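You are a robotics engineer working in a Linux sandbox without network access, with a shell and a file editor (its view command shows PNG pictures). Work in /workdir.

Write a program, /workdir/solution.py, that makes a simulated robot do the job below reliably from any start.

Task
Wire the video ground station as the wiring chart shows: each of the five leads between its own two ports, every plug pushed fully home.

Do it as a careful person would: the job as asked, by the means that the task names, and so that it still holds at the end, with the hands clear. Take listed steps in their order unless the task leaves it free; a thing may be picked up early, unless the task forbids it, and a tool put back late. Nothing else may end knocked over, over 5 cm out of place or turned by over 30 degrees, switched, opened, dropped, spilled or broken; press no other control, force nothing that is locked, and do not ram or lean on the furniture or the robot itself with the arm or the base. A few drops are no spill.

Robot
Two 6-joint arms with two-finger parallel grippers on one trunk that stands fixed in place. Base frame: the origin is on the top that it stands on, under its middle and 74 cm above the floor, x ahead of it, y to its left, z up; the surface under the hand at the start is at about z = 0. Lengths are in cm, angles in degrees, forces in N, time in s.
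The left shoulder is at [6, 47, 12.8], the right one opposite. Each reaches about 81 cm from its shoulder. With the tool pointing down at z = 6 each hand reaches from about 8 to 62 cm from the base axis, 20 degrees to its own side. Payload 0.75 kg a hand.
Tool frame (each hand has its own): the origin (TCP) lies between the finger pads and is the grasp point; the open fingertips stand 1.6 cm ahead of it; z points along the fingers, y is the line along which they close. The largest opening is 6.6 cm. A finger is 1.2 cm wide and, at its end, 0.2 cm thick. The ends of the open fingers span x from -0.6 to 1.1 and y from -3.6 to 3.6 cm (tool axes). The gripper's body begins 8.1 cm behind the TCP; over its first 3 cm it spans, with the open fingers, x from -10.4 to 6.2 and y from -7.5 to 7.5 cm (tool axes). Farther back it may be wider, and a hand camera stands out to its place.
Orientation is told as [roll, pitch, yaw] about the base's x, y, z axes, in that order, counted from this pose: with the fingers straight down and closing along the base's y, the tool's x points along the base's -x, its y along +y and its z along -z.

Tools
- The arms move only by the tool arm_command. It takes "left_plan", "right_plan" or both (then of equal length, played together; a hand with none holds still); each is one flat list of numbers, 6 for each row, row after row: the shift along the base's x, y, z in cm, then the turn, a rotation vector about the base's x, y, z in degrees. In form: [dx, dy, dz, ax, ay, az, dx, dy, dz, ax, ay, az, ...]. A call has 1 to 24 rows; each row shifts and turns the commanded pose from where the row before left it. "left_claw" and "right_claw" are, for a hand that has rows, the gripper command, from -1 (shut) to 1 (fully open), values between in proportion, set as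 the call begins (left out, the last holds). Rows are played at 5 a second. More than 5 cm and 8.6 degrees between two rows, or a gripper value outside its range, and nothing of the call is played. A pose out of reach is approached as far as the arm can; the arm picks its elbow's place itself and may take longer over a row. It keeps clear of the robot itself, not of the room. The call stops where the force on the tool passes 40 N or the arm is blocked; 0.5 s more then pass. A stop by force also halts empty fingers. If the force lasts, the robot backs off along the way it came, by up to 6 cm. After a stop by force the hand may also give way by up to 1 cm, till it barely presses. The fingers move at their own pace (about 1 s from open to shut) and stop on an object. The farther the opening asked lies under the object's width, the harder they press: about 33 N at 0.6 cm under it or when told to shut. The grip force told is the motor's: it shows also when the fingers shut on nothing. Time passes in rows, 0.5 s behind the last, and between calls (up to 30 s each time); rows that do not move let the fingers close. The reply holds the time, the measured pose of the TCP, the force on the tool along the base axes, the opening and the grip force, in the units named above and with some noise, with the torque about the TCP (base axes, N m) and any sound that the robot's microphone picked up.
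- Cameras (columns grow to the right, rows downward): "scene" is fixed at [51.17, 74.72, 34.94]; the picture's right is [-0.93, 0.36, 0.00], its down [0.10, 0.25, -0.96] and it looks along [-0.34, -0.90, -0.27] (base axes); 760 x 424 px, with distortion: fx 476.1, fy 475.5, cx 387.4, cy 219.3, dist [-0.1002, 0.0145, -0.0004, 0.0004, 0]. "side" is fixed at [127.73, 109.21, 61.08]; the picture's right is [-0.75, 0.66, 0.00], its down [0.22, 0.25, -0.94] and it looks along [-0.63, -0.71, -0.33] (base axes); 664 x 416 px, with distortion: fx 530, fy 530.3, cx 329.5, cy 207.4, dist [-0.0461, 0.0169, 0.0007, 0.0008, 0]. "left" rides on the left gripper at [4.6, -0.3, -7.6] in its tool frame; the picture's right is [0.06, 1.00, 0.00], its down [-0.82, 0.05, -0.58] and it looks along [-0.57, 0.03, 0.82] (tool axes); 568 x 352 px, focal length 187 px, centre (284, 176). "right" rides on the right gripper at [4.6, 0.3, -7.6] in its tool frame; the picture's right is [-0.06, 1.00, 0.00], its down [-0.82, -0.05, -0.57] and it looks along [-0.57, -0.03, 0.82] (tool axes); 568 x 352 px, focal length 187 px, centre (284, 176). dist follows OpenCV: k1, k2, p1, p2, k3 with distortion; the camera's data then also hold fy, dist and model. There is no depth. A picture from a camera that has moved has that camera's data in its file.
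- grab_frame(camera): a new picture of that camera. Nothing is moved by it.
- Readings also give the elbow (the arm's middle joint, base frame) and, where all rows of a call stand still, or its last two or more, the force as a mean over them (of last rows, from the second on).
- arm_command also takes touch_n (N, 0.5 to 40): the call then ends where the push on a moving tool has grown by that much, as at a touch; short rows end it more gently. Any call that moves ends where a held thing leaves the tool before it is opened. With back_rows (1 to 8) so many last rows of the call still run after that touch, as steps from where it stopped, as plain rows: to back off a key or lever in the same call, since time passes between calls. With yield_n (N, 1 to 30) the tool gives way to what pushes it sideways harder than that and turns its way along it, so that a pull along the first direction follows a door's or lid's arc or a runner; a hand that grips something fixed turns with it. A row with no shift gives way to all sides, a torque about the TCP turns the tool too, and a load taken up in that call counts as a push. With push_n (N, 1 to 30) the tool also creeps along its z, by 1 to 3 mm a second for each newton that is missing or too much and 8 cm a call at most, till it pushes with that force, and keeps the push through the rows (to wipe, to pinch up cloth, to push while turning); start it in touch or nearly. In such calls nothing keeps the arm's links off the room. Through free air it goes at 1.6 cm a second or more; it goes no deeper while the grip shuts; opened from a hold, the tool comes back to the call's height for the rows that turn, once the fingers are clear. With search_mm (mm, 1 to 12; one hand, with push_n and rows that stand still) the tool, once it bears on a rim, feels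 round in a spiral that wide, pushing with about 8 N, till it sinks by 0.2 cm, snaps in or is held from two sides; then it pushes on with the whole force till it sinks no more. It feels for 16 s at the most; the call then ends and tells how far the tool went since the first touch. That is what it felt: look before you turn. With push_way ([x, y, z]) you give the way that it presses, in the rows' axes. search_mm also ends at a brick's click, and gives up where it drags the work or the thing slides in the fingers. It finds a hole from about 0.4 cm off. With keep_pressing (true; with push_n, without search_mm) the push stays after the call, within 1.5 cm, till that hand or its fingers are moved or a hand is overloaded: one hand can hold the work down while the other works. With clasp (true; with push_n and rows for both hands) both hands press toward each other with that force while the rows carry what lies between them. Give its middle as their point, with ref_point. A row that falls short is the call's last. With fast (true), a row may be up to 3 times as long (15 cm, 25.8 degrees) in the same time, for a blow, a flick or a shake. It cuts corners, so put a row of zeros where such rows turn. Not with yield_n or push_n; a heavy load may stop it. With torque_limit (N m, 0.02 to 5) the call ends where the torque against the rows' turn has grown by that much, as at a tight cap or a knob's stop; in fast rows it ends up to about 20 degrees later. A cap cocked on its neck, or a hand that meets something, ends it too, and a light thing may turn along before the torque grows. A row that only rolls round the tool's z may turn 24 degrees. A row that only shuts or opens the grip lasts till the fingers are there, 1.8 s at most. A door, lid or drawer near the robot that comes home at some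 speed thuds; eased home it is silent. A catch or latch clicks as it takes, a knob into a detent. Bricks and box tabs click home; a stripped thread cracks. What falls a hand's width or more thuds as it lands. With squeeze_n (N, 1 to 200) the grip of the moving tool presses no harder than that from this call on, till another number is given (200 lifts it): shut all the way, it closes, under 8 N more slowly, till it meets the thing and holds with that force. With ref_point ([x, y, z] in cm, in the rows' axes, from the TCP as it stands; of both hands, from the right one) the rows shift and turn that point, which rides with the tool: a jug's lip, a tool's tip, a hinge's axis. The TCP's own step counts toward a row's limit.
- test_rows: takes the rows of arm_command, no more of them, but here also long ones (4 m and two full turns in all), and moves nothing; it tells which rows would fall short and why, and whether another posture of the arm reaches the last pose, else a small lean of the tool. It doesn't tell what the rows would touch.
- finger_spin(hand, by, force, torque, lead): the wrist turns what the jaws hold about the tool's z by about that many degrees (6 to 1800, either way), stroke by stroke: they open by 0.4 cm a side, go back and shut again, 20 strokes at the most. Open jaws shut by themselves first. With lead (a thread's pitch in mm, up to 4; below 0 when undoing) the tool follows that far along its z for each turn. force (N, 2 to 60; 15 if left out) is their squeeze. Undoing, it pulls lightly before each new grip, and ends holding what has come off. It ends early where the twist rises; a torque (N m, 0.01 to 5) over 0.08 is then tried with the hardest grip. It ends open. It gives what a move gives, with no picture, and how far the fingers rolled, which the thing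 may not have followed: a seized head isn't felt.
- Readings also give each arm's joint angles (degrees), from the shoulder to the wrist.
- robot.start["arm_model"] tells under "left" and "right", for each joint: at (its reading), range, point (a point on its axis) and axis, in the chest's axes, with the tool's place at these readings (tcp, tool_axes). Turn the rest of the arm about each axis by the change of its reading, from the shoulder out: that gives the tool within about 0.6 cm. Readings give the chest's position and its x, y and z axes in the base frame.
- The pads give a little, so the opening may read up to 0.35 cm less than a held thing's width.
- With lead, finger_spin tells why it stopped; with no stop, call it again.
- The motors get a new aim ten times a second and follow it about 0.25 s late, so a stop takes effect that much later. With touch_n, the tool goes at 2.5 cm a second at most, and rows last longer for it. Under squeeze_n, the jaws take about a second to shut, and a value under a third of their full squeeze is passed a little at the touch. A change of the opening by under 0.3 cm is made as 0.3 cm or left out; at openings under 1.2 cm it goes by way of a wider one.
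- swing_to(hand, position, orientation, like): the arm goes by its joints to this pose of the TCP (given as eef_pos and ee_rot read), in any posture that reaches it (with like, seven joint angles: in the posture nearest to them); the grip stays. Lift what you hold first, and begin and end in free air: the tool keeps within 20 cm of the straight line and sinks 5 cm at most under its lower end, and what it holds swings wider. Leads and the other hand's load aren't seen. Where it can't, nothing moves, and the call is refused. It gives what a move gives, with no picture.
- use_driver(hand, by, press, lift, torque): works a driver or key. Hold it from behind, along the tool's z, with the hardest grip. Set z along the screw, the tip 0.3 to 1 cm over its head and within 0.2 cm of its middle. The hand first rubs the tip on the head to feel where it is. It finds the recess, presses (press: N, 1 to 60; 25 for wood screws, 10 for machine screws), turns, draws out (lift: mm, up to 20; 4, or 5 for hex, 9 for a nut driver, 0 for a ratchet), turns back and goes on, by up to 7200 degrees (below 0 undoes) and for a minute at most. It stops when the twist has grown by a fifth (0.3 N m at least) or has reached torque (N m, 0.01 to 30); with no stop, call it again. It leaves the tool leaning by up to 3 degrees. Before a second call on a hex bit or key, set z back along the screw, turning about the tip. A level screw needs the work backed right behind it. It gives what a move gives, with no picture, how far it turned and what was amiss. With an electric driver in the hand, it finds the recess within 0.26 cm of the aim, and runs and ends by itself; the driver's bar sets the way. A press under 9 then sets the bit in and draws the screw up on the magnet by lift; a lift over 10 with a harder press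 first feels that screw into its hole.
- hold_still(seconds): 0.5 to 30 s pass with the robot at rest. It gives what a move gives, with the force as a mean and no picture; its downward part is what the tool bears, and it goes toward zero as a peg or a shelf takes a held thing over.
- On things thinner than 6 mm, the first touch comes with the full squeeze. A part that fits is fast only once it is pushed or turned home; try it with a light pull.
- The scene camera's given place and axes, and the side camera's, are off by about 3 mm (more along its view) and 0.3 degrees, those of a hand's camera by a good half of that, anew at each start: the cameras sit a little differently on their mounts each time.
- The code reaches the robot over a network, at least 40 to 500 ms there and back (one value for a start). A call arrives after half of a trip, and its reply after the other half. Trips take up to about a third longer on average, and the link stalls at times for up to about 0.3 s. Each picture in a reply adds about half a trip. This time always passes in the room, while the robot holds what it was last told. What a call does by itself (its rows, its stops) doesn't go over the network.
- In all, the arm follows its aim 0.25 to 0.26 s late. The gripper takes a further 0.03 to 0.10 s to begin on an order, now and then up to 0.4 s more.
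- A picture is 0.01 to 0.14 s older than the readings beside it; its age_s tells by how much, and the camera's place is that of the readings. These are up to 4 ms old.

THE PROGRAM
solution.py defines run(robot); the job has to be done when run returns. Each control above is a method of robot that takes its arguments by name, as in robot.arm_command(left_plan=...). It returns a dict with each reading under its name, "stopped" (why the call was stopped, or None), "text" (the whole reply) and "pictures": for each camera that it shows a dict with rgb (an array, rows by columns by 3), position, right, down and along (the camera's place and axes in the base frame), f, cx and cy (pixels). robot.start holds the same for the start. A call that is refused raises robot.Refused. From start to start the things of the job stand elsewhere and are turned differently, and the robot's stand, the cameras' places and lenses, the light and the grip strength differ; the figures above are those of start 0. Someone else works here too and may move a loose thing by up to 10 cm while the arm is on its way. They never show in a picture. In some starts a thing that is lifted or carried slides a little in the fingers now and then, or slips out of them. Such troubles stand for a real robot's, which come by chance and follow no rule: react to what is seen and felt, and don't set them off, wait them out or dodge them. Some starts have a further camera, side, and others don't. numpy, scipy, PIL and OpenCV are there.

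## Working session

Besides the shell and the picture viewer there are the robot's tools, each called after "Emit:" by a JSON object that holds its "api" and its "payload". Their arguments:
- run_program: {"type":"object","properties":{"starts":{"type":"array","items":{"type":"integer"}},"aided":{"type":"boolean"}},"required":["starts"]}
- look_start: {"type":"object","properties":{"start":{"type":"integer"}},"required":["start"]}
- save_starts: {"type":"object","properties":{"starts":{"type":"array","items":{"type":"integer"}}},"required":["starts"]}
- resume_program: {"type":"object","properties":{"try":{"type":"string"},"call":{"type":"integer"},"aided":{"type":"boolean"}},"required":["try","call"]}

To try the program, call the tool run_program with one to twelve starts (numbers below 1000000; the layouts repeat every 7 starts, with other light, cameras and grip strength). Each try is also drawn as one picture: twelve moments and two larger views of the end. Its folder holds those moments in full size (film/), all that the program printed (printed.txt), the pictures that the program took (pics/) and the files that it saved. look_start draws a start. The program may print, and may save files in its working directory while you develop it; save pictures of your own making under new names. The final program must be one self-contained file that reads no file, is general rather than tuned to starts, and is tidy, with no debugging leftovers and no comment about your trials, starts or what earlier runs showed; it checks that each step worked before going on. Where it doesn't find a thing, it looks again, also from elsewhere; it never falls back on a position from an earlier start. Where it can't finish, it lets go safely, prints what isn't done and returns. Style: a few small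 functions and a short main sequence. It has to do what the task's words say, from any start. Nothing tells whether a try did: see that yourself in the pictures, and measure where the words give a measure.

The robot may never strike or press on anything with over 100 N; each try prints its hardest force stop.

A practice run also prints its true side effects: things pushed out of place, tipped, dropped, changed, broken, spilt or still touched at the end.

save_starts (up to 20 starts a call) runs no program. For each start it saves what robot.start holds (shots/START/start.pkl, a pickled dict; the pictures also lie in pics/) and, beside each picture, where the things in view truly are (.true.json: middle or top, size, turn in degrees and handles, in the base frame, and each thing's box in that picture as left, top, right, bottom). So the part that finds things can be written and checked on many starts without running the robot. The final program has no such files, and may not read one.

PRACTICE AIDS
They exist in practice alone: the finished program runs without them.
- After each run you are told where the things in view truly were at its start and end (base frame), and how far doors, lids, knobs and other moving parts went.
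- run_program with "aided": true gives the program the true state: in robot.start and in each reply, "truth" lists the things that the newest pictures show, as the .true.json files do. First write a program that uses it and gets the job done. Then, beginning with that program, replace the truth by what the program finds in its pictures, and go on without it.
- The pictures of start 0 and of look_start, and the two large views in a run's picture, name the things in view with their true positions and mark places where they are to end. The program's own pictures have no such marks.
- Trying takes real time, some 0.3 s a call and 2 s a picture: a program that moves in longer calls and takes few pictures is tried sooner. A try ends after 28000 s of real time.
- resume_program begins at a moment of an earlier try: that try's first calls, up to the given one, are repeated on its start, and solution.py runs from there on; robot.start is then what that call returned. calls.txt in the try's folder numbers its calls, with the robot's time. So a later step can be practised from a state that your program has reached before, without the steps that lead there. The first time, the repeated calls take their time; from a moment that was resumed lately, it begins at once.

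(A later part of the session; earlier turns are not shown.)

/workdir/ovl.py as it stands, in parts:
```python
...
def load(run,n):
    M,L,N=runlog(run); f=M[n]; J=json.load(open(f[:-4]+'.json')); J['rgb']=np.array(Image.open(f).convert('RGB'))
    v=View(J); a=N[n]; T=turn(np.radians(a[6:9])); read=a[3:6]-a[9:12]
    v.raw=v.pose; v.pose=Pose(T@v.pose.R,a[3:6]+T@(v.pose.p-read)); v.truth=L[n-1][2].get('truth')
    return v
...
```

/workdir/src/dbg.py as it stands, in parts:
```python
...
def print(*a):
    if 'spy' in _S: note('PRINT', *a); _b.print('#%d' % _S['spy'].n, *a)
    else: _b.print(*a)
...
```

```bash
cd /workdir && awk '/^JOB blue monitor/{f=1} /^JOB yellow/{f=0} f' runs/024_start19/notes.txt | grep -E "^(JOB|HOLD|held|find_tip|leaned|PRINT|bottom|refit)|stopped" | cut -c1-175 | head -32; echo; grep -hE "^leaned" runs/02[34]_start*/notes.txt | awk '{for(i=1;i<=NF;i++) if($i=="True"||$i=="False"){print $(i-1),$i}}' | sort | uniq -c | sort -k2n; grep -E "^(HOLD|leaned)" runs/02[34]_start*/notes.txt | grep -B1 -E " 35.00 " | grep -v "^--" | cut -c6-110
```

```text
JOB blue monitor VIDEO [ 25.32 -27.68   0.6 ] hd 230.9 pitch 0.0 TRUE d=[ 0.01 -0.01  0.  ] yaw 231.0 pitch 0
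refit 0.98 [ 25.36 -27.66   0.68] hd 231.1 pitch 0.4 TRUE d=[0.04 0.01 0.08] yaw 231.0 pitch 0
HOLD right Hold(swerve=-30, tilt=30) True
refit 0.99 [ 25.36 -27.65   0.65] hd 231.0 pitch 0.2 TRUE d=[0.04 0.02 0.05] yaw 231.0 pitch 0
refit 0.99 [ 25.36 -27.65   0.65] hd 231.0 pitch 0.1 TRUE d=[0.05 0.02 0.05] yaw 231.0 pitch 0
bottom [-0.05 -0.1   0.05 -0.14  0.04 -0.15]
refit 0.43 [ 25.56 -27.33   0.7 ] hd 205.8 pitch 8.5 TRUE d=[-0.24 -0.18  0.01] yaw 210.0 pitch 0
held [ 25.56 -27.33   0.7 ] hd 205.8 pitch 8.5 TRUE d=[-0.24 -0.18  0.01] yaw 210.0 pitch 0
find_tip [0.85 0.86 0.85 0.85 0.85] [ 0.01 -0.02  0.08] [-0.15 -2.76 -0.39] [ 18.55 -23.78   3.91] hd 179.9 pitch -1.4 TRUE d=[-0.35 -0.05  0.11] yaw 182.0 pitch -10
find_tip [0.84 0.84 0.84 0.83 0.85] [-0.05 -0.01  0.06] [-0.13 -1.33 -0.95] [ 15.49 -23.61   3.63] hd 179.9 pitch -0.2 TRUE d=[-0.31 -0.08  0.13] yaw 182.0 pitch -9
leaned [ 0.78 -0.41  0.06] [37.7  5.3 -3.6] 35.00 False None
leaned [-0.64 -0.22 -0.18] [-1.  -0.9 -1.7] -15 False None
find_tip [0.68 0.64 0.89 0.43 0.94] [-0.59 -0.1  -0.06] [ 0.59 -3.63 -5.38] [ 15.8  -23.55   3.59] hd 178.1 pitch 1.7 TRUE d=[-0.8   0.08  0.39] yaw 176.0 pitch -13
find_tip [0.7  0.64 0.91 0.43 0.9 ] [-0.56 -0.08  0.01] [ 1.47 -5.75 -4.89] [ 14.96 -23.61   3.77] hd 185.3 pitch 3.4 TRUE d=[-0.84 -0.07  0.37] yaw 183.0 pitch -11
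  #291 t=367 r 2x [-1.62 -0.02 -0.12 -0.82  1.74  1.88] p=[14.27, -25.42, 5.24] r=[2.1, -36.2, -173.6] F=[-0.2, 0.5, -0.9] o=1.97 w=-148.7 ['stopped in row 2 (right hand): the
leaned [ 0.25 -0.    0.24] [-0.2  0.5 -0.9] 35.00 False stopped in row 2 (right hand): the force on the tool passed its limit at 43 N (the readings are from after the stop); t
leaned [-0.72  0.29 -0.  ] [-1.1 -0.3 -1.1] -9 False None
find_tip [0.74 0.63 0.84 0.42 0.36] [-0.54 -0.13 -0.03] [ 1.81 -5.2  -6.66] [ 15.45 -24.04   3.68] hd 184.0 pitch 5.0 TRUE d=[-0.84 -0.    0.28] yaw 180.0 pitch -10
find_tip [0.73 0.64 0.82 0.41 0.71] [-0.54 -0.13 -0.03] [ 1.81 -4.96 -6.74] [ 15.06 -23.56   3.82] hd 186.7 pitch 5.1 TRUE d=[-0.84 -0.02  0.32] yaw 183.0 pitch -10
leaned [ 0.25 -0.14  0.01] [36.9 -2.2 -0.3] 35.00 False None
leaned [-0.62 -0.03 -0.1 ] [ 1.8  2.7 -2.7] -9 False None
find_tip [0.65 0.65 0.8  0.43 0.73] [-0.53 -0.14 -0.04] [ 1.86 -4.77 -6.97] [ 15.22 -23.72   3.94] hd 184.3 pitch 6.5 TRUE d=[-0.88  0.02  0.35] yaw 181.0 pitch -9
find_tip [0.4  0.68 0.4  0.39 0.38] [-0.41 -0.19 -0.32] [-0.21  2.26 -7.79] [ 15.1  -23.55   3.63] hd 186.8 pitch 4.8 TRUE d=[-0.8  -0.01  0.34] yaw 183.0 pitch -10
leaned [ 0.38 -0.23  0.08] [39.3  1.8 -2.2] 35.00 False None
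leaned [-0.61  0.02 -0.09] [ 1.1  1.6 -3.6] -12 False None
PRINT blue lead, monitor VIDEO: the plug does not go in
JOB blue monitor VIDEO [ 22.2  -24.27   0.6 ] hd 212.4 pitch 0.1 TRUE d=[-0.   -0.01  0.  ] yaw 212.0 pitch 0
refit 0.99 [ 22.24 -24.26   0.67] hd 211.9 pitch 0.6 TRUE d=[ 0.04 -0.    0.07] yaw 212.0 pitch 0
HOLD right Hold(swerve=0, tilt=30) True
refit 0.99 [ 22.24 -24.26   0.65] hd 212.1 pitch 0.3 TRUE d=[0.04 0.   0.05] yaw 212.0 pitch 0
refit 0.99 [ 22.23 -24.27   0.64] hd 212.2 pitch -0.6 TRUE d=[ 0.03 -0.01  0.04] yaw 212.0 pitch 0
bottom [ 0.04 -0.02  0.04  0.27 -0.57  0.02]

      3 -15 False
      1 -12 False
      8 -9 False
      8 -6 False
      1 -3 False
      1 0.00 False
     13 10.00 False
    117 17.00 True
     32 20.00 True
     32 21.00 True
      7 35.00 False
      8 35.00 True
023_start11/notes.txt:HOLD right Hold(swerve=0, tilt=30) True
023_start11/notes.txt:leaned [1.11 0.03 0.07] [34.9  4.9 -3.6] 35.00 True None
023_start7/notes.txt:HOLD right Hold(swerve=0, tilt=30) True
023_start7/notes.txt:leaned [1.14 0.01 0.06] [ 0.5 -2.  -1.3] 35.00 True stopped in row 2 (right hand): t
023_start7/notes.txt:HOLD left Hold(swerve=0, tilt=30) True
023_start7/notes.txt:leaned [ 1.74 -0.1   0.07] [ 3.3 -6.1  2.4] 35.00 True stopped in row 2 (left hand):
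023_start9/notes.txt:HOLD right Hold(swerve=-30, tilt=30) True
023_start9/notes.txt:leaned [1.26 0.04 0.13] [ 0.2  1.9 -1.2] 35.00 True stopped in row 2 (right hand): t
024_start16/notes.txt:leaned [-0.82  0.17 -0.03] [ 1.   3.3 -2.5] -6 False None
024_start16/notes.txt:leaned [0.16 0.05 0.08] [ 1.6  1.6 -0.3] 35.00 False stopped in row 2 (right hand):
024_start16/notes.txt:leaned [-0.82  0.21 -0.08] [ 0.8  0.8 -0.4] -6 False None
024_start16/notes.txt:leaned [ 1.02 -0.01  0.07] [ 0.5  2.  -0.5] 35.00 True stopped in row 2 (right hand
024_start19/notes.txt:HOLD right Hold(swerve=-30, tilt=30) True
024_start19/notes.txt:leaned [ 0.78 -0.41  0.06] [37.7  5.3 -3.6] 35.00 False None
024_start19/notes.txt:leaned [-0.64 -0.22 -0.18] [-1.  -0.9 -1.7] -15 False None
024_start19/notes.txt:leaned [ 0.25 -0.    0.24] [-0.2  0.5 -0.9] 35.00 False stopped in row 2 (right han
024_start19/notes.txt:leaned [-0.72  0.29 -0.  ] [-1.1 -0.3 -1.1] -9 False None
024_start19/notes.txt:leaned [ 0.25 -0.14  0.01] [36.9 -2.2 -0.3] 35.00 False None
024_start19/notes.txt:leaned [-0.62 -0.03 -0.1 ] [ 1.8  2.7 -2.7] -9 False None
024_start19/notes.txt:leaned [ 0.38 -0.23  0.08] [39.3  1.8 -2.2] 35.00 False None
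024_start21/notes.txt:HOLD right Hold(swerve=-30, tilt=30) True
024_start21/notes.txt:leaned [ 1.5  -0.03  0.03] [-1.1 -2.7 -2.5] 35.00 True stopped in row 2 (right hand
024_start21/notes.txt:HOLD left Hold(swerve=0, tilt=30) True
024_start21/notes.txt:leaned [ 1.7  -0.07  0.12] [ 2.1 -3.1 -0.1] 35.00 True stopped in row 2 (left hand)
024_start22/notes.txt:HOLD right Hold(swerve=-30, tilt=30) True
024_start22/notes.txt:leaned [0.63 0.06 0.04] [-1.  -1.5  0. ] 35.00 False stopped in row 2 (right hand):
024_start23/notes.txt:HOLD right Hold(swerve=-30, tilt=30) True
024_start23/notes.txt:leaned [0.97 0.07 0.1 ] [ 1.1  3.1 -1. ] 35.00 True stopped in row 2 (right hand): 
024_start23/notes.txt:HOLD left Hold(swerve=15, tilt=30) True
024_start23/notes.txt:leaned [9.95 0.8  0.48] [-0.5 -0.2 -1.2] 35.00 False stopped in row 2 (left hand): 
```

```bash
cd /workdir && cat > leans3.py <<'E'
import re,glob,sys,numpy as np
rows=[]
for f in sorted(sum([glob.glob(f'runs/{r}_start*/notes.txt') for r in sys.argv[1:]],[])):
    seq=[]
    for l in open(f):
        if l.startswith('JOB'): job=' '.join(l.split()[1:4])
        if l.startswith('HOLD'): hold=l.split()[1][0]+re.findall(r'-?\d+',l)[0]
        if l.startswith('lean '):
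            v=[float(x) for x in re.findall(r'-?\d+\.?\d*',l)]; seq.append((v[0],v[9]))
        if l.startswith('leaned'):
            if seq and seq[0][1]>=0 and (len(seq)>7 or 'False' in l and len(seq)>3): print(f[5:16],job[:20].ljust(20),hold.ljust(4),' '.join('%.2f'%s[0] for s in seq),'SNAP' if 'True' in l else '----')
            if seq and 'True' in l: rows.append([s[0] for s in seq[:-1]]+[np.nan]*(14-len(seq)))
            seq=[]
print(np.nanmin(rows,0).round(2))
E
python leans3.py 023 024; python - <<'E'
import pickle
L=pickle.load(open('/workdir/runs/024_start22/log.pkl','rb'))
for i,(n,k,r) in enumerate(L):
    if 'pop' in str(r.get('heard')): print(i+1,r['heard'],r['right_eef_pos'],r['right_ee_rot'],r['right_opening'],[round(sum(k['right_plan'][j::6]),1) for j in range(6)])
E
grep -c "heard: pop" runs/02[34]_start*/notes.txt | grep -v ":0"; grep -ho "heard: [a-z ,]*" runs/02[34]_start*/notes.txt | sort | uniq -c
```

```text
023_start10 white recorder 5     r0   0.05 0.22 0.28 0.31 0.30 0.37 0.41 0.44 0.49 0.49 0.51 0.96 SNAP
023_start11 blue recorder OUT    r0   0.08 0.16 0.29 0.32 0.33 0.43 0.49 0.97 SNAP
023_start11 blue monitor VIDEO   r0   0.10 0.12 0.27 0.30 0.31 0.32 0.32 0.34 0.35 0.36 0.36 0.38 1.11 SNAP
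023_start12 white hub 5          l0   0.07 0.24 0.29 0.38 0.43 0.46 0.53 0.95 SNAP
023_start13 white recorder 5     r0   0.02 0.22 0.27 0.30 0.35 0.46 0.48 0.50 0.55 0.57 0.58 1.02 SNAP
023_start7/ white hub 5          l0   0.02 0.18 0.22 0.29 0.32 0.40 0.46 0.48 0.53 0.88 SNAP
023_start7/ white recorder 5     r0   0.06 0.08 0.29 0.32 0.33 0.35 0.38 0.36 0.40 0.56 0.60 0.61 1.14 SNAP
023_start7/ blue recorder OUT    r0   0.09 0.31 0.38 0.43 0.44 0.58 0.61 0.62 0.69 0.76 1.14 SNAP
023_start7/ yellow receiver VIDE l0   0.28 0.38 0.81 0.84 0.88 0.91 0.98 0.98 1.01 0.99 1.03 1.03 1.74 SNAP
023_start8/ blue monitor VIDEO   r-30 -0.03 0.10 0.26 0.28 0.43 0.48 0.55 0.92 SNAP
023_start9/ blue recorder OUT    r-30 -0.05 0.11 0.13 0.13 0.13 0.16 0.17 0.18 0.20 0.20 0.21 0.26 1.26 SNAP
024_start14 white hub 5          l0   0.02 0.24 0.26 0.28 0.30 0.31 0.43 0.52 0.53 0.94 SNAP
024_start14 white recorder 5     r0   0.04 0.21 0.33 0.39 0.57 0.66 0.69 1.09 SNAP
024_start15 white hub 5          l0   0.04 0.24 0.33 0.34 0.34 0.35 0.56 0.94 SNAP
024_start15 white recorder 5     r0   0.02 0.22 0.27 0.26 0.27 0.34 0.38 0.45 0.91 SNAP
024_start16 white recorder 5     r0   -0.02 0.14 0.21 0.26 0.28 0.32 0.35 0.45 0.88 SNAP
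024_start16 blue recorder OUT    r-30 0.00 0.08 0.16 0.16 0.17 0.17 0.18 0.18 0.20 0.20 0.21 0.26 0.16 ----
024_start16 blue recorder OUT    r-30 0.04 0.18 0.28 0.29 0.29 0.30 0.31 0.31 0.32 0.32 0.33 0.37 1.02 SNAP
024_start17 white hub 5          l0   0.03 0.18 0.29 0.31 0.32 0.33 0.49 0.96 SNAP
024_start17 white recorder 5     r0   0.04 0.18 0.26 0.29 0.29 0.36 0.45 0.46 0.47 0.94 SNAP
024_start18 white recorder 5     r0   0.04 0.20 0.26 0.28 0.29 0.40 0.48 0.97 SNAP
024_start18 yellow receiver VIDE l0   -0.01 0.31 0.61 0.69 0.74 0.81 0.84 0.86 0.89 0.89 1.10 1.30 SNAP
024_start19 white recorder 5     r0   0.04 0.18 0.21 0.27 0.28 0.31 0.38 0.43 0.50 0.48 0.53 0.87 SNAP
024_start19 blue monitor VIDEO   r-30 0.32 0.38 0.38 0.38 0.37 0.37 0.42 0.41 0.44 0.45 0.47 0.43 0.78 ----
024_start19 blue monitor VIDEO   r-30 0.21 0.21 0.22 0.23 0.23 0.24 0.28 0.26 0.27 0.25 0.28 0.26 0.25 ----
024_start19 blue monitor VIDEO   r-30 0.25 0.25 0.23 0.23 0.23 0.23 0.26 0.25 0.27 0.25 0.27 0.26 0.25 ----
024_start19 blue monitor VIDEO   r-30 0.36 0.36 0.36 0.37 0.37 0.37 0.40 0.39 0.40 0.39 0.41 0.40 0.38 ----
024_start20 white recorder 5     r0   0.05 0.21 0.32 0.33 0.35 0.36 0.37 0.56 0.64 0.83 1.03 SNAP
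024_start20 red monitor 12       r-15 0.26 0.39 0.76 0.85 0.90 0.95 1.23 1.38 SNAP
024_start21 white hub 5          l0   0.05 0.09 0.28 0.30 0.29 0.30 0.49 0.92 SNAP
024_start21 yellow recorder IN   r-30 0.11 0.20 0.84 0.90 0.93 0.97 1.03 1.05 1.10 1.15 1.16 1.22 1.50 SNAP
024_start21 yellow receiver VIDE l0   0.05 0.26 0.58 0.58 0.63 0.67 0.72 0.71 0.75 0.73 0.77 0.82 1.70 SNAP
024_start22 white hub 5          l0   0.03 0.22 0.27 0.31 0.34 0.38 0.50 0.54 0.56 0.97 SNAP
024_start22 blue monitor VIDEO   r-30 0.12 0.12 0.26 0.28 0.31 0.44 0.50 0.54 0.54 0.56 0.55 0.59 0.63 ----
024_start22 yellow recorder IN   l0   0.13 0.37 0.75 0.83 0.86 0.87 0.92 0.94 0.97 1.00 1.04 1.43 SNAP
024_start23 blue recorder OUT    r-30 0.03 0.16 0.23 0.23 0.23 0.24 0.25 0.25 0.25 0.25 0.26 0.46 0.97 SNAP
024_start23 green receiver 9     l15  0.29 0.95 2.13 3.78 5.79 8.09 8.83 9.45 9.47 9.57 9.58 9.66 9.95 ----
024_start24 white hub 5          l0   0.01 0.14 0.29 0.30 0.30 0.28 0.48 0.97 SNAP
024_start24 white recorder 5     r0   0.02 0.21 0.27 0.28 0.29 0.31 0.35 0.94 SNAP
024_start25 red monitor 12       r-15 0.28 0.33 0.66 0.72 0.76 0.79 0.84 1.21 SNAP
[-0.14  0.05  0.13  0.13  0.13  0.16  0.17  0.18  0.2   0.2   0.21  0.26
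   nan]
283 pop [15.46, -21.77, 1.02] [3.5, -42.5, -155.1] 3.14 [-0.3, -0.2, -1.7, -0.9, -0.6, 0.2]
runs/024_start22/notes.txt:1
      1 heard: pop
    189 heard: snap/workdir/leans3.py:14: RuntimeWarning: All-NaN axis encountered
  print(np.nanmin(rows,0).round(2))
```

```bash
cd /workdir && ls && cat build.sh && wc -l src/*.py && cat src/a_vision.py
```

```text
base0.py
build.sh
dev.py
jm.py
jm2.py
jm3.py
jm4.py
jm5.py
jumps.py
leans.py
leans2.py
leans3.py
loc.py
mkbench.py
mont.py
off.py
old
ovl.py
pic.py
pics
pl.py
plt.py
plug.py
refits.py
roll.py
runs
seg.py
shape.py
shape2.py
shots
snaps.py
solution.py
src
start0
stiff.py
stiff2.py
stiff3.py
t1.py
t10.py
t11.py
t12.py
t13.py
t14.py
t15.py
t16.py
t17.py
t18.py
t19.py
t2.py
t20.py
t3.py
t4.py
t5.py
t6.py
t7.py
t8.py
t9.py
v
views.pkl
#!/bin/bash
cd /workdir
if [ "$1" = final ]; then cat src/a_vision.py src/b_motion.py src/c_job.py | grep -v '#DBG$' > solution.py
else cat src/a_vision.py src/b_motion.py src/c_job.py src/dbg.py $2 > solution.py; fi
python -c "exec(open('solution.py').read())" && wc -l solution.py
  385 src/a_vision.py
  173 src/b_motion.py
  324 src/c_job.py
   52 src/dbg.py
   75 src/x1.py
   16 src/x2.py
 1025 total
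"""Wires the video ground station.

The hand cameras find their true pose from the grid on the cutting mat. In that frame each plug is
picked up, measured in the fingers, lined up with its port and pushed home. Lengths are in cm.
"""
from collections import namedtuple

import cv2
import numpy as np
from scipy import ndimage, optimize
from scipy.spatial.transform import Rotation

X, Y, Z = np.eye(3)
CELL = 5.0              # pitch of the mat's grid
CLEAR_ROWS = 135        # rows of a hand picture that the fingers leave free
BODY, RELIEF = 2.8, 1.0  # lengths of a plug's body and of its strain relief

Lead = namedtuple("Lead", "width height corner pin hues purity ports")
LEADS = {   # as the chart shows, in an order that lays no finished lead over plugs still to come
    "white": Lead(1.8, 1.1, 0.3, 0.9, None, 0.2, ("recorder 5 V", "hub 5 V")),
    "red": Lead(1.33, 1.33, 0.665, 1.0, (-9, 10), 0.4, ("monitor 12 V", "hub 12 V")),
    "blue": Lead(2.1, 1.2, 0.3, 0.9, (203, 240), 0.47, ("monitor VIDEO", "recorder OUT")),
    "yellow": Lead(1.33, 1.33, 0.665, 1.4, (38, 70), 0.33, ("recorder IN", "receiver VIDEO")),
    "green": Lead(1.33, 1.33, 0.665, 1.0, (108, 162), 0.24, ("hub 9 V", "receiver 9 V")),
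}
HDMI, USB, BARREL, JACK = (1.6, 0.65, 0.02), (1.36, 0.61, 0.02), (0.72, 0.72, 0.36), (0.52, 0.52, 0.26)
PANEL = {   # the station's front: each port's distance from the middle of the row, and its rim
    "monitor VIDEO": (-23.4, HDMI), "monitor 12 V": (-18.4, BARREL),
    "recorder OUT": (-11.6, HDMI), "recorder 5 V": (-7.2, USB), "recorder IN": (-3.1, JACK),
    "hub 12 V": (1.7, BARREL), "hub 5 V": (5.9, USB), "hub 9 V": (10.1, BARREL),
    "receiver VIDEO": (15.0, JACK), "receiver AUDIO": (19.2, JACK), "receiver 9 V": (23.4, BARREL),
}


class Trouble(Exception):
    """A step did not work out."""


# ---------------------------------------------------------------- geometry

def turn(vector):
    return Rotation.from_rotvec(vector).as_matrix()


def turn_of(matrix):
    return Rotation.from_matrix(matrix).as_rotvec()


def about(axis, degrees):
    return turn(axis * np.radians(degrees))


def bearing(direction):
    return np.degrees(np.arctan2(direction[1], direction[0]))


def wrapped(value, period=360):
    return (value + period / 2) % period - period / 2


def ramp(value, zero, one):
    return np.clip((value - zero) / (one - zero), 0, 1)


class Pose(namedtuple("Pose", "R p")):
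    def __matmul__(self, other):
        return Pose(self.R @ other.R, self(other.p))

    def __call__(self, points):
        return np.asarray(points, float) @ self.R.T + self.p

    def inverse(self):
        return Pose(self.R.T, -self.R.T @ self.p)

    def shifted(self, by):
        return Pose(self.R, self.p + by)

    def nudged(self, by):
        """Turned by by[:3] and shifted by by[3:], both in its own axes."""
        return self @ Pose(turn(by[:3]), np.asarray(by[3:], float))


def ahead(distance):
    return Pose(np.eye(3), distance * X)


def ring(x, width, height, corner, count=24):
    """Points on a rounded rectangle across the x axis."""
    a = (np.arange(count) + 0.5) * 2 * np.pi / count
    c, s = np.cos(a), np.sin(a)
    return np.c_[np.full(count, x), np.sign(c) * (width / 2 - corner) + corner * c,
                 np.sign(s) * (height / 2 - corner) + corner * s]


class View:
    """A hand camera's picture and the pose it was taken from."""

    def __init__(self, picture):
        self.rgb = picture["rgb"].astype(np.float32)
        self.f = picture["f"]
        self.middle = np.array([picture["cx"], picture["cy"]]) - 0.5
        axes = np.array([picture["right"], picture["down"], picture["along"]]).T
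        self.pose = Pose(turn(turn_of(axes)), np.array(picture["position"], float))
        top = cv2.blur(self.rgb[:CLEAR_ROWS], (5, 5)).reshape(-1, 3)
        colour = np.ptp(top, axis=1) / (top.max(1) + 10)
        self.grey = np.median(top[colour <= max(0.2, np.quantile(colour, 0.2))], axis=0) + 1

    def pixels(self, points):
        q = (np.asarray(points, float) - self.pose.p) @ self.pose.R
        return self.middle + self.f * q[..., :2] / np.maximum(q[..., 2:], 0.1)

    def sample(self, image, points):
        return lookup(image, self.pixels(points))


def lookup(image, pixels):
    pixels = pixels.astype(np.float32)
    return cv2.remap(image, pixels[..., 0], pixels[..., 1], cv2.INTER_LINEAR)


# ---------------------------------------------------------------- the camera's true pose, from the mat

def line_filter(angle):
    y, x = np.mgrid[-10:11, -10:11]
    s = (x * np.cos(angle) + y * np.sin(angle)) / 1.15
    t = (y * np.cos(angle) - x * np.sin(angle)) / 4.0
    bell = np.exp(-(s ** 2 + t ** 2) / 2)
    kernel = bell * (np.average(s ** 2, weights=bell) - s ** 2)
    return (kernel / np.linalg.norm(kernel)).astype(np.float32)


LINE_FILTERS = [line_filter(k * np.pi / 24) for k in range(24)]


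def grid_marks(view):
    """Points on thin bright lines of the mat: their rays, their normals in the picture, their weights."""
    rgb = view.rgb[:CLEAR_ROWS + 10]
    tone = np.sqrt(rgb.mean(2) + 10)
    response = np.array([cv2.filter2D(tone, -1, k) for k in LINE_FILTERS])
    soft, smooth = cv2.GaussianBlur(rgb, (0, 0), 1), cv2.GaussianBlur(tone, (0, 0), 1)
    soft /= view.grey
    plain = ndimage.maximum_filter(np.ptp(soft, axis=2) / (soft.max(2) + 0.1), 7) < 0.27
    plain &= ndimage.maximum_filter(smooth, 7) < 1.25 * ndimage.minimum_filter(smooth, 7)
    plain &= soft.mean(2) > 0.3
    plain[:4] = plain[-10:] = plain[:, :4] = plain[:, -4:] = False
    noise = 1.48 * np.median(np.abs(response[::6, plain])) if plain.any() else 1
    v, u = np.nonzero(plain & (response.max(0) > 4 * noise))
    k = response[:, v, u].argmax(0)
    best = response[k, v, u]

    def peak(before, after):
        return 0.5 * (before - after) / np.minimum(before - 2 * best + after, -1e-6)

    angle = (k + peak(response[k - 1, v, u], response[(k + 1) % 24, v, u])) * np.pi / 24
    normal = np.c_[np.cos(angle), np.sin(angle)]
    step = np.where(np.abs(normal[:, :1]) > np.abs(normal[:, 1:]), [1, 0], [0, 1])
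    before, after = (response[k, v + s * step[:, 1], u + s * step[:, 0]] for s in (-1, 1))
    pixel = np.c_[u, v] + peak(before, after)[:, None] * step
    crest = (best > before) & (best >= after)
    rays = np.c_[(pixel - view.middle) / view.f, np.ones(len(pixel))]
    return rays[crest], normal[crest], np.minimum(best[crest] / noise / 10, 1)


def skews(marks, R):
    """For each mark, its angle to the likelier set of grid lines, and the axis on which those are spaced."""
    rays, normal, _ = marks
    planes = np.array([np.cross(rays, R.T @ along) for along in (Y, X)])
    skew = (planes[..., 0] * normal[:, 1] - planes[..., 1] * normal[:, 0]) / np.linalg.norm(planes[..., :2], axis=2)
    axis = np.abs(skew).argmin(0)
    return np.choose(axis, skew), axis


def on_mat(marks, pose):
    rays = marks[0] @ pose.R.T
    return rays, pose.p + rays * (pose.p[2] / np.maximum(-rays[:, 2], 0.05))[:, None]


def fit_grid(marks, pose, grid, f, scales):
    """Pulls the marks onto the nearest grid lines; gives the support found and the pose."""
    each = np.arange(len(marks[0]))
    for scale in scales:
        skew, axis = skews(marks, pose.R)
        rays, line = on_mat(marks, pose)
        line[each, axis] -= wrapped(line[each, axis] - grid[axis], CELL)
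        line[:, 2] = 0
        along = np.eye(3)[1 - axis]
        plane = np.cross(line - pose.p, along)
        gain = f / np.linalg.norm((plane @ pose.R)[:, :2], axis=1)
        miss = (plane * rays).sum(1) * gain
        slope = np.c_[np.cross(rays, plane), np.cross(rays, along)].T * gain
        weight = marks[2] * np.exp(-0.5 * (skew / (0.06 + 0.008 * scale)) ** 2) / (1 + (miss / scale) ** 2) ** 2
        damping = scale ** 2 * np.diag([1000, 1000, 1000, 3, 3, 3])
        step = -np.linalg.solve((slope * weight) @ slope.T + damping, (slope * weight) @ miss)
        pose = Pose(turn(step[:3]) @ pose.R, pose.p + step[3:])
    return min(weight.sum(), 8 * weight[axis == 0].sum(), 4 * weight[axis == 1].sum()), pose


def locate(view, grid):
    """Corrects the view's pose if enough of the mat shows. With no grid given, its lines lie where they are seen."""
    marks = grid_marks(view)
    doubt, count = ([0.05] * 3 + [2, 2, 0.8], 120) if grid is None else ([0.04] * 3 + [0.6] * 3, 24)
    lines = np.zeros(2) if grid is None else grid
    starts = [Pose(turn(e[:3]) @ view.pose.R, view.pose.p + e[3:])
              for e in np.r_[np.zeros((1, 6)), np.random.default_rng(0).normal(size=(count, 6)) * doubt]]
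    few = [part[::len(part) // 600 + 1] for part in marks]
    fits = [fit_grid(few, start, lines, view.f, (12, 10, 8, 6, 4, 3, 2, 1.5, 1)) for start in starts]
    support, pose = fit_grid(marks, max(fits, key=lambda fit: fit[0])[1], lines, view.f, (1.5, 1, 1) + (0.7,) * 5)
    view.support, view.supports = support, (round(support), round(marks[2].sum()), sum(f[0] > 0.9 * max(g[0] for g in fits) for f in fits))  #DBG
    if support < 300:
        if grid is None:
            raise Trouble("the mat's grid is not made out")
        return grid
    slip = (pose.p - view.pose.p)[:2]
    kept = 0 * slip if grid is None else wrapped(slip, CELL)
    view.pose = pose.shifted(np.r_[kept - slip, 0])
    return wrapped(-slip, CELL) if grid is None else grid


# ---------------------------------------------------------------- the ports

def rim_points(width, height, corner):
    """Five points on each of a port's four sides, for three loops: on its bright rim, inside and outside."""
    loops = []
    for grow in (0, -0.13, 0.13):
        t = np.linspace(-0.6, 0.6, 5)
        side = np.c_[np.cos(t), np.sin(t)] if corner > 0.1 else np.c_[np.ones(5), t]
        sides = np.array([side @ about(Z, a)[:2, :2] for a in (0, 90, 180, 270)]) * [width / 2 + grow, height / 2 + grow]
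        loops.append(np.insert(sides, 0, 0, axis=2))
    return np.array(loops)


PORT_RIMS = np.array([rim_points(*rim) + at * Y for at, rim in PANEL.values()])


def rough_panel(views, tones, step=0.08):
    """Sweeps an upright plane through the room till rims show on it at the panel's spacing."""
    xs = np.arange(7, min(view.pose.p[0] for view in views) - 7, 0.1)
    y, z = np.meshgrid(np.arange(-36, 36, step), np.arange(1, 7, step))
    taps = {rim: np.round(rim_points(*rim)[:, :, ::2, :0:-1] / step).astype(int) for _, rim in PANEL.values()}
    votes = np.zeros((len(xs), *y.shape), np.float32)
    for x, layer in zip(xs, votes):
        for view, tone in zip(views, tones):
            face = np.pad(lookup(tone, 3 * view.pixels(np.dstack([x + 0 * y, y, z])) + 1), 14) / 3
            hits = {}
            for rim, loops in taps.items():
                on, inside, outside = (np.array([sum(face[14 + i:i - 14, 14 + j:j - 14] for i, j in side)
                                                 for side in loop]) for loop in loops)
                hits[rim] = ramp(on.min(0) - inside.mean(0) - np.ptp(outside, axis=0) / 2, 0, 0.3)
            layer += sum(np.roll(hits[rim], -round(at / step), 1) for at, rim in PANEL.values())
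    best, k = votes.max(), np.unravel_index(votes.argmax(), votes.shape)
    votes[tuple(slice(max(i - 8, 0), i + 9) for i in k)] = 0
    note("votes", best, votes.max())  #DBG
    if best < 1.4 * votes.max() + 1:
        raise Trouble("the ports are not made out")
    return np.array([xs[k[0]], y[k[1:]], z[k[1:]]])


def find_ports(views):
    """Fits the row of rims to the views; gives, by name, the pose in which a plug enters each port."""
    tones = [np.log(cv2.resize(v.rgb.mean(2), None, fx=3, fy=3, interpolation=cv2.INTER_CUBIC).clip(0) + 20)
             for v in views]

    def contrast(place):
        points = Pose(about(Z, place[3]), place[:3])(PORT_RIMS).reshape(1, -1, 3)
        tone = np.array([lookup(t, 3 * v.pixels(points) + 1) for v, t in zip(views, tones)])
        on, inside, outside = np.moveaxis(tone.reshape(len(views), *PORT_RIMS.shape[:-1]).mean(4), 2, 0)
        return (on - (inside + outside) / 2).clip(-0.5, 0.5).mean(2), (on - inside).min(2) > 0.03

    place = np.r_[rough_panel(views, tones), 0]
    for size in (1, 0.3):
        seen = contrast(place)[1]
        simplex = place + size * np.r_[np.zeros((1, 4)), np.diag([0.1, 0.05, 0.05, 0.3])]
        place = optimize.minimize(lambda q: -contrast(q)[0][seen].sum(), place, method="Nelder-Mead",
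                                  options={"initial_simplex": simplex, "xatol": 0.002}).x
    note("panel", place, contrast(place)[1].sum(0))  #DBG
    panel = Pose(about(Z, place[3]), place[:3])
    return {name: panel @ Pose(about(Z, 180), at * Y) for name, (at, _) in PANEL.items()}


# ---------------------------------------------------------------- the plugs

def solids(lead):
    """A plug's body, strain relief and first bit of cord; x points to its tip."""
    back = -BODY / 2
    return [np.r_[ring(-back, *lead[:3]), ring(back, *lead[:3])],
            np.r_[ring(back, 0.9, 0.9, 0.45), ring(back - RELIEF, 0.6, 0.6, 0.3)],
            np.r_[ring(back - RELIEF, 0.44, 0.44, 0.22), ring(back - RELIEF - 0.5, 0.44, 0.44, 0.22)]]


SOLIDS = {lead: solids(lead) for lead in LEADS.values()}


def tint(view, lead):
    """How much each pixel has the lead's colour: about 1 more on the lead than on the mat beside it."""
    hue, purity, value = cv2.split(cv2.cvtColor(cv2.GaussianBlur(view.rgb, (0, 0), 0.6) / view.grey, cv2.COLOR_RGB2HSV))
    if lead.hues is None:
        return np.log2(value + 0.15) * 1.2 - 0.3 - 2 * ramp(purity - lead.purity, 0.05, 0.2) * ramp(value, 0.3, 0.6)
    beyond = np.abs(wrapped(hue - sum(lead.hues) / 2)) - (lead.hues[1] - lead.hues[0]) / 2
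    like = ramp(beyond, 6, 0) * ramp(purity - lead.purity, -0.1, 0.1) * ramp(value, 0.1, 0.2)
    chroma = like * purity * value
    return like * ramp(chroma / (ndimage.maximum_filter(cv2.GaussianBlur(chroma, (0, 0), 1), 5) + 1e-3), 0.2, 0.55)


def outline(view, lead, pose):
    """Points of the plug (in its own frame) on its silhouette, and the outward normals in the picture."""
    hulls = []
    for solid in SOLIDS[lead]:
        pixel = view.pixels(pose(solid))
        order = cv2.convexHull(pixel.astype(np.float32), returnPoints=False)[:, 0]
        side = pixel[np.roll(order, -1)] - pixel[order]
        length = np.linalg.norm(side, axis=1) + 1e-9
        hulls.append((solid[order], pixel[order], side[:, ::-1] * [1, -1] / length[:, None], length))
    points, normals = [], []
    for hull in hulls[:2]:
        corners, _, normal, length = hull
        run = np.r_[0, np.cumsum(length)]
        at = np.arange(0, run[-1], max(1.5, run[-1] / 150))
        loop = np.array([np.interp(at, run, np.r_[c, c[0]]) for c in corners.T]).T
        pixel = view.pixels(pose(loop))
        free = np.all([(pixel @ h[2].T - (h[1] * h[2]).sum(1)).max(1) > 1 for h in hulls if h is not hull], axis=0)
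        points.append(loop[free])
        normals.append(normal[np.searchsorted(run, at, "right") - 1][free])
    return np.vstack(points), np.vstack(normals)


def across(image, pixels, normals, offsets):
    return lookup(image, pixels[:, None] + np.asarray(offsets)[None, :, None] * normals[:, None])


def overlap(view, mask, lead, pose, reach=2.5):
    """How well the lead's colour fills the plug's silhouette and ends at it, 1 at best."""
    points, normals = outline(view, lead, pose)
    if len(points) < 8:
        return 0.0
    inside, outside = across(mask, view.pixels(pose(points)), normals, [-reach, reach]).T
    return (inside - outside).clip(-1, 1).mean()


def fit_plug(view, mask, lead, guess, spread):
    """Fits the plug's silhouette to the picture's edges; spread tells how far the guess may be off."""
    pose, prior = guess, np.diag(1 / np.square(spread))
    for reach in (5, 4, 3, 2, 2, 2, 2):
        points, normals = outline(view, lead, pose)
        if len(points) < 8:
            return pose, 0.0
        pixels = view.pixels(pose(points))
        t = np.arange(-reach, reach + 0.1, 0.25)
        edge = np.linalg.norm(across(view.rgb, pixels, normals, t + 0.75) - across(view.rgb, pixels, normals, t - 0.75), axis=2)
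        inside = np.minimum(across(mask, pixels, normals, t - 1.75), across(mask, pixels, normals, t - 3))
        edge *= ramp(inside - across(mask, pixels, normals, t + 2), 0, 0.5)
        strongest = edge.max(1) + 1e-6
        near = (edge / strongest[:, None] - 0.6).clip(0) * (np.abs(t - t[edge.argmax(1)][:, None]) < 1.6) + 1e-9
        miss = near @ t / near.sum(1)
        slope = np.array([((view.pixels(pose.nudged(e)(points)) - pixels) * normals).sum(1) for e in 1e-3 * np.eye(6)]) / 1e-3
        weight = ramp(strongest, 0, 25) / (1 + (miss / (0.4 * reach)) ** 2) ** 2
        off = guess.inverse() @ pose
        pull = (slope * weight) @ miss - prior @ np.r_[turn_of(off.R), off.p]
        pose = pose.nudged(np.linalg.solve((slope * weight) @ slope.T + prior, pull))
    return pose, overlap(view, mask, lead, pose, 1.5)


LYING = (0.005, 0.01, 0.5, 0.5, 0.5, 0.01)  # doubt of a plug's roll, pitch, yaw (rad) and x, y, z: flat on the mat
LOOSE = (0.01, 0.2, 0.2, 0.5, 0.5, 0.5)      # and where it need not lie flat


def find_plugs(view, lead, front):
    """The poses of the lead's plugs that lie on the table in front of the station."""
    mask, level = tint(view, lead), lead.height / 2
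    mask[CLEAR_ROWS + 40:] = 0
    y, x = np.meshgrid(view.pose.p[1] + np.arange(-28, 28, 0.1), np.arange(front + 1.5, 46, 0.1))
    top = view.sample(mask, np.dstack([x, y, level + 0 * x])) > 0.5
    top = ndimage.binary_closing(ndimage.binary_opening(top), iterations=4)     # bridges a cord that lies across
    bulk = cv2.GaussianBlur(ndimage.distance_transform_edt(top) * 0.1, (0, 0), 4)
    peaks = np.argwhere((bulk == ndimage.maximum_filter(bulk, 19)) & (bulk > 0.25))
    found = []
    for i, j in sorted(peaks, key=lambda k: -bulk[tuple(k)])[:8]:
        poses = [Pose(about(Z, a), np.array([x[i, j], y[i, j], level])).nudged([0, 0, 0, along, aside, 0])
                 for a in range(0, 360, 12) for along in (-0.6, 0.1, 0.8) for aside in (-0.35, 0, 0.35)]
        poses.sort(key=lambda pose: -overlap(view, mask, lead, pose, 3.5))
        fits = [fit_plug(view, mask, lead, pose.nudged([0, 0, a, 0, 0, 0]), LYING) for pose in poses[:3] for a in (0, np.pi)]
        pose, match = max(fits, key=lambda fit: fit[1])
        note("cand", pose.p, bearing(pose.R[:, 0]) % 360, [round(float(match), 2), round(float(max([f[1] for f in fits if f[0].R[:, 0] @ pose.R[:, 0] < 0] + [0])), 2)])  #DBG
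        if match > 0.55 and all(np.linalg.norm(pose.p - other.p) > 1.2 for other in found):
            found.append(pose)
    return found
```

```bash
cd /workdir && cat src/b_motion.py src/dbg.py
```

```text
# ---------------------------------------------------------------- the hands

DOWN = np.diag([-1.0, 1, -1])
WIDEST = 6.6
FINGERTIPS = np.array([0.5, 0, 1.6])    # in the tool's frame
HULL = [(x, y, z) for z, half, span in ((-8.1, 7.5, (-10.4, 6.2)), (-3, 3.5, (-1, 2)))
        for x in np.linspace(*span, 5) for y in np.linspace(-half, half, 5)]
STILL = np.zeros(6)
JOINTS = [0, 1, 3, 4, 5, 6]             # those of the readings that move
STIFFNESS = np.array([1.25, 4.5, 4.5, 1.25, 1.25, 0.4])     # theirs, in N m per degree
STRAIN = 6.8                            # degrees that the first joint can be held back before the arm counts as blocked


def leaning(heading, tilt, place):
    """A tool pose whose fingers lean toward the heading, with the camera behind them."""
    return Pose(about(Z, heading) @ about(Y, -tilt) @ DOWN, np.array(place, float))


def heading_of(tool):
    return bearing(tool.R[:, 1]) - 90


def step_between(start, end):
    """The row that leads from one pose to another."""
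    return np.r_[end.p - start.p, np.degrees(turn_of(end.R @ start.R.T))]


class Arm:
    """The geometry of an arm whose joints give way like springs."""

    def __init__(self, model):
        self.at, self.points, axes = (np.array(model[key], float)[JOINTS] for key in ("at", "point", "axis"))
        self.axes = axes / np.linalg.norm(axes, axis=1)[:, None]
        self.tcp = np.array(model["tcp"], float)

    def links(self, angles):
        pose = Pose(np.eye(3), np.zeros(3))
        for axis, point, angle in zip(self.axes, self.points, angles - self.at):
            pose = pose @ Pose(about(axis, angle), point - about(axis, angle) @ point)
            yield pose

    def tool(self, angles):
        return list(self.links(angles))[-1] @ Pose(np.eye(3), self.tcp)

    def turns(self, angles, row, force):
        """How far to turn the joints' aims so that the tool makes that step and presses that much harder."""
        links, tcp = list(self.links(angles)), self.tool(angles).p
        axes = np.array([link.R @ axis for link, axis in zip(links, self.axes)])
        levers = np.cross(axes, [tcp - link(point) for link, point in zip(links, self.points)])
        return np.linalg.solve(np.c_[np.radians(levers), axes].T, row) + levers @ force / 100 / STIFFNESS


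class Hand:
    """One arm, steered by where its camera finds it on the mat."""

    def __init__(self, robot, side):
        self.robot, self.side, self.sign = robot, side, 1 if side == "left" else -1
        self.arm = Arm(robot.start["arm_model"][side])
        self.take(robot.start)
        self.mount = self.read.inverse() @ View(robot.start["pictures"][side]).pose
        self.twist, self.offset = np.eye(3), np.zeros(3)
        self.grid = self.ports = self.partner = None
        self.rest, self.parked = [28, 36 * self.sign, 22], False

    def take(self, reply):
        angles = Rotation.from_euler("xyz", reply[self.side + "_ee_rot"], degrees=True)
        self.read = Pose(angles.as_matrix() @ DOWN, np.array(reply[self.side + "_eef_pos"], float))
        self.joints = np.array(reply[self.side + "_joint angles"], float)[JOINTS]
        self.opening = reply[self.side + "_opening"]
        self.force = np.array(reply[self.side + "_contact_force"], float)
        self.stopped, self.heard = reply.get("stopped"), str(reply.get("heard"))

    @property
    def pose(self):
        return Pose(self.twist @ self.read.R, self.read.p + self.offset)

    @property
    def front(self):
        return max(port.p[0] for port in self.ports.values())

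    def look(self):
        view = View(self.robot.grab_frame(camera=self.side)["pictures"][self.side])
        view.pose = self.pose @ self.mount
        self.grid = locate(view, self.grid)
        true = view.pose @ self.mount.inverse()
        self.twist, self.offset = true.R @ self.read.R.T, true.p - self.read.p
        note("look", self.robot.n, view.supports[:2], "tcp", true.p, "twist", np.degrees(turn_of(self.twist)), "off", self.offset)  #DBG
        return view

    def play(self, rows, **options):
        if self.parked:
            self.partner.park()
            self.parked = False
        for first in range(0, len(rows), 24):
            plan = {self.side + "_plan": [float(n) for n in np.ravel(rows[first:first + 24])]}
            reply = self.robot.arm_command(**plan, **options)
            if "is stretched" in reply["text"]:     # from there it could not even rise
                reply = self.robot.arm_command(**{self.side + "_plan": [0, 3 * self.sign, 0, 0, 0, 0]})
                reply["stopped"] = "out of reach"
            self.take(reply)
            if self.stopped:
                return

    def follow(self, path, pace=2.5, rest=0, **options):
        """Plays the steps from each pose of the path to the next."""
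        rows = []
        for start, end in zip(path, path[1:]):
            step = step_between(start, end)
            count = int(max(np.linalg.norm(step[:3]) / pace, np.linalg.norm(step[3:]) / 8)) + 1
            rows += [step / count] * count
        self.play(rows + [STILL] * rest, **options)

    def move(self, *path, **options):
        self.follow((self.pose, *path), **options)

    def wrist(self, heading):
        """The heading, counted so that it has no jump within the wrist's range."""
        return wrapped(self.sign * heading - 300) + 300

    def over(self, pose, height):
        """A path to the pose that keeps at that height on the way and turns as the wrist's range allows."""
        first, last = (end.shifted(max(height - end.p[2], 0) * Z) for end in (self.pose, pose))
        wrist = [self.wrist(heading_of(end)) for end in (first, last)]
        if abs(wrist[1] - wrist[0]) > 90:
            return first, leaning(self.sign * np.mean(wrist), 0, (first.p + last.p) / 2 + 3 * Z), last, pose
        return (pose,) if np.linalg.norm((last.p - first.p)[:2]) < 1 else (first, last, pose)

    def look_from(self, pose):
        self.move(*self.over(pose, 8), rest=1)
        return self.look()

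    def reaches(self, pose):
        """Whether the hand gets there from above, with some of the elbow's and the wrist's range to spare."""
        self.partner.park()
        beyond = Pose(about(Z, -8 * self.sign) @ pose.R, pose.p + [0, -2.5 * self.sign, 6])
        path = (self.pose, *self.over(pose, 8), beyond)
        rows = [step_between(start, end) for start, end in zip(path, path[1:])]
        reply = self.robot.test_rows(**{self.side + "_plan": [float(n) for n in np.ravel(rows)]})
        note("test", self.side, pose.p, heading_of(pose) % 360, reply["text"][:200].replace("\n", " | "))  #DBG
        return "fall short" not in reply["text"]

    def clears(self, pose):
        """Whether the gripper keeps off the devices, their aerials and the screen."""
        x, y, z = np.transpose(pose(HULL) - [self.front, np.mean([port.p[1] for port in self.ports.values()]), 0])
        return np.all(z > np.select([(x > 1) | (abs(y) > 28.5), (x > -2.5) | (abs(y) < 10)], [0, 8.5], 15.5))

    def grip(self, opening):
        self.play([STILL] * 2, **{self.side + "_claw": 2 * min(opening, WIDEST) / WIDEST - 1})

    def lower(self, pose):
        """Sinks to the pose, or to just where the fingers touch."""
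        self.move(pose.shifted(0.8 * Z), pace=0.4, touch_n=12)
        idle = self.force[2]
        for _ in range(14):
            if self.stopped or self.force[2] - idle > 4:
                return self.play([np.r_[0.1 * Z, 0, 0, 0]])
            short = pose.p - self.pose.p
            if short[2] > 0:
                return
            self.play([np.r_[short[:2] * 0.5 * (short[2] < -0.5), -0.13, 0, 0, 0]])

    def swing_clear(self):
        self.take(self.robot.swing_to(hand=self.side, position=self.rest, orientation=[0, 0, 180]))
        self.parked = True

    def park(self):
        if not self.parked:
            self.move(*self.over(leaning(180, 0, self.rest), 12), pace=4)
            if np.linalg.norm(self.pose.p - self.rest) > 6:
                self.swing_clear()
            self.parked = True


import pickle as _pickle, time as _time, builtins as _b, traceback as _tb
np.set_printoptions(precision=2, suppress=True, linewidth=220, legacy='1.25')
_LOG, _NOTES, _S, _CAP = [], [], {}, 850
def note(*a):
    _NOTES.append(' '.join(('%.2f' % x if isinstance(x, (float, np.floating)) else str(x)) for x in a))
def print(*a):
    if 'spy' in _S: note('PRINT', *a); _b.print('#%d' % _S['spy'].n, *a)
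    else: _b.print(*a)
class _Cap(BaseException): pass
class _Spy:
    def __init__(s, robot): s._r = robot; s.start = robot.start; s.Refused = robot.Refused; s.n = 0; s.truth = robot.start.get('truth'); _S['spy'] = s
    def __getattr__(s, name):
        def call(**k):
            s.n += 1
            if s.n > _CAP: raise _Cap()
            try: r = getattr(s._r, name)(**k)
            except Exception as e: _LOG.append(('refused', k, {'text': str(e)})); note('REFUSED', name, e); raise
            _LOG.append((name, k, {a: b for a, b in r.items() if a != 'pictures'}))
            if r.get('truth'): s.truth = r['truth']
            if name == 'grab_frame': _S['side'] = k['camera']
            if 't' in r and name != 'test_rows':
                h = k.get('hand') or ('left' if 'left_plan' in k else 'right')
                extra = [l[:150] for l in r['text'].split('\n') if not l.startswith(('left_', 'right_', 'chest', 't:', 'left joints', 'right joints', 'stops so far'))]
                d = np.reshape(k.get(h + '_plan', [0] * 6), (-1, 6))
                note(f"  #{s.n} t={r['t']:.0f} {h[0]} {len(d)}x", d.sum(0), f"p={r[h+'_eef_pos']} r={r[h+'_ee_rot']} F={r[h+'_contact_force']} o={r[h+'_opening']} w={r[h+'_joint angles'][-1]}", extra or '')
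            return r
        return call
def _dump():
    open('notes.txt', 'w').write('\n'.join(_NOTES) + '\n'); _pickle.dump(_LOG, open('log.pkl', 'wb'))
def _desc(p): return f"{p.p} hd {bearing(p.R[:,0])%360:.1f} pitch {np.degrees(np.arcsin(-p.R[2,0])):.1f}"
def _true(lead, pose):
    if 'spy' not in _S: return ''
    colour = [c for c in LEADS if LEADS[c] is lead][0]
    T = [t for t in _S['spy'].truth or [] if t['name'] == colour + ' plug']
    if not T: return ''
    grid = _S['hands'][_S['side']].grid
    off = np.r_[wrapped(grid - [0.5, 2.0], 5), 0]
    c = pose([(lead.pin - 1) / 2, 0, 0]) - off
    t = min(T, key=lambda t: np.linalg.norm(np.array(t['centre']) - c))
    return f"TRUE d={c - t['centre']} yaw {(t['yaw'] + 90) % 360} pitch {90 - t['tilt']}"
_init = Hand.__init__
def _new(s, robot, side): _init(s, robot, side); _S.setdefault('hands', {})[side] = s
Hand.__init__ = _new
if 'run' in globals():
    _run = run
    def run(robot):
        try: _run(_Spy(robot))
        except _Cap: print('call cap')
        except BaseException: note(_tb.format_exc()); raise
        finally: _dump()
```

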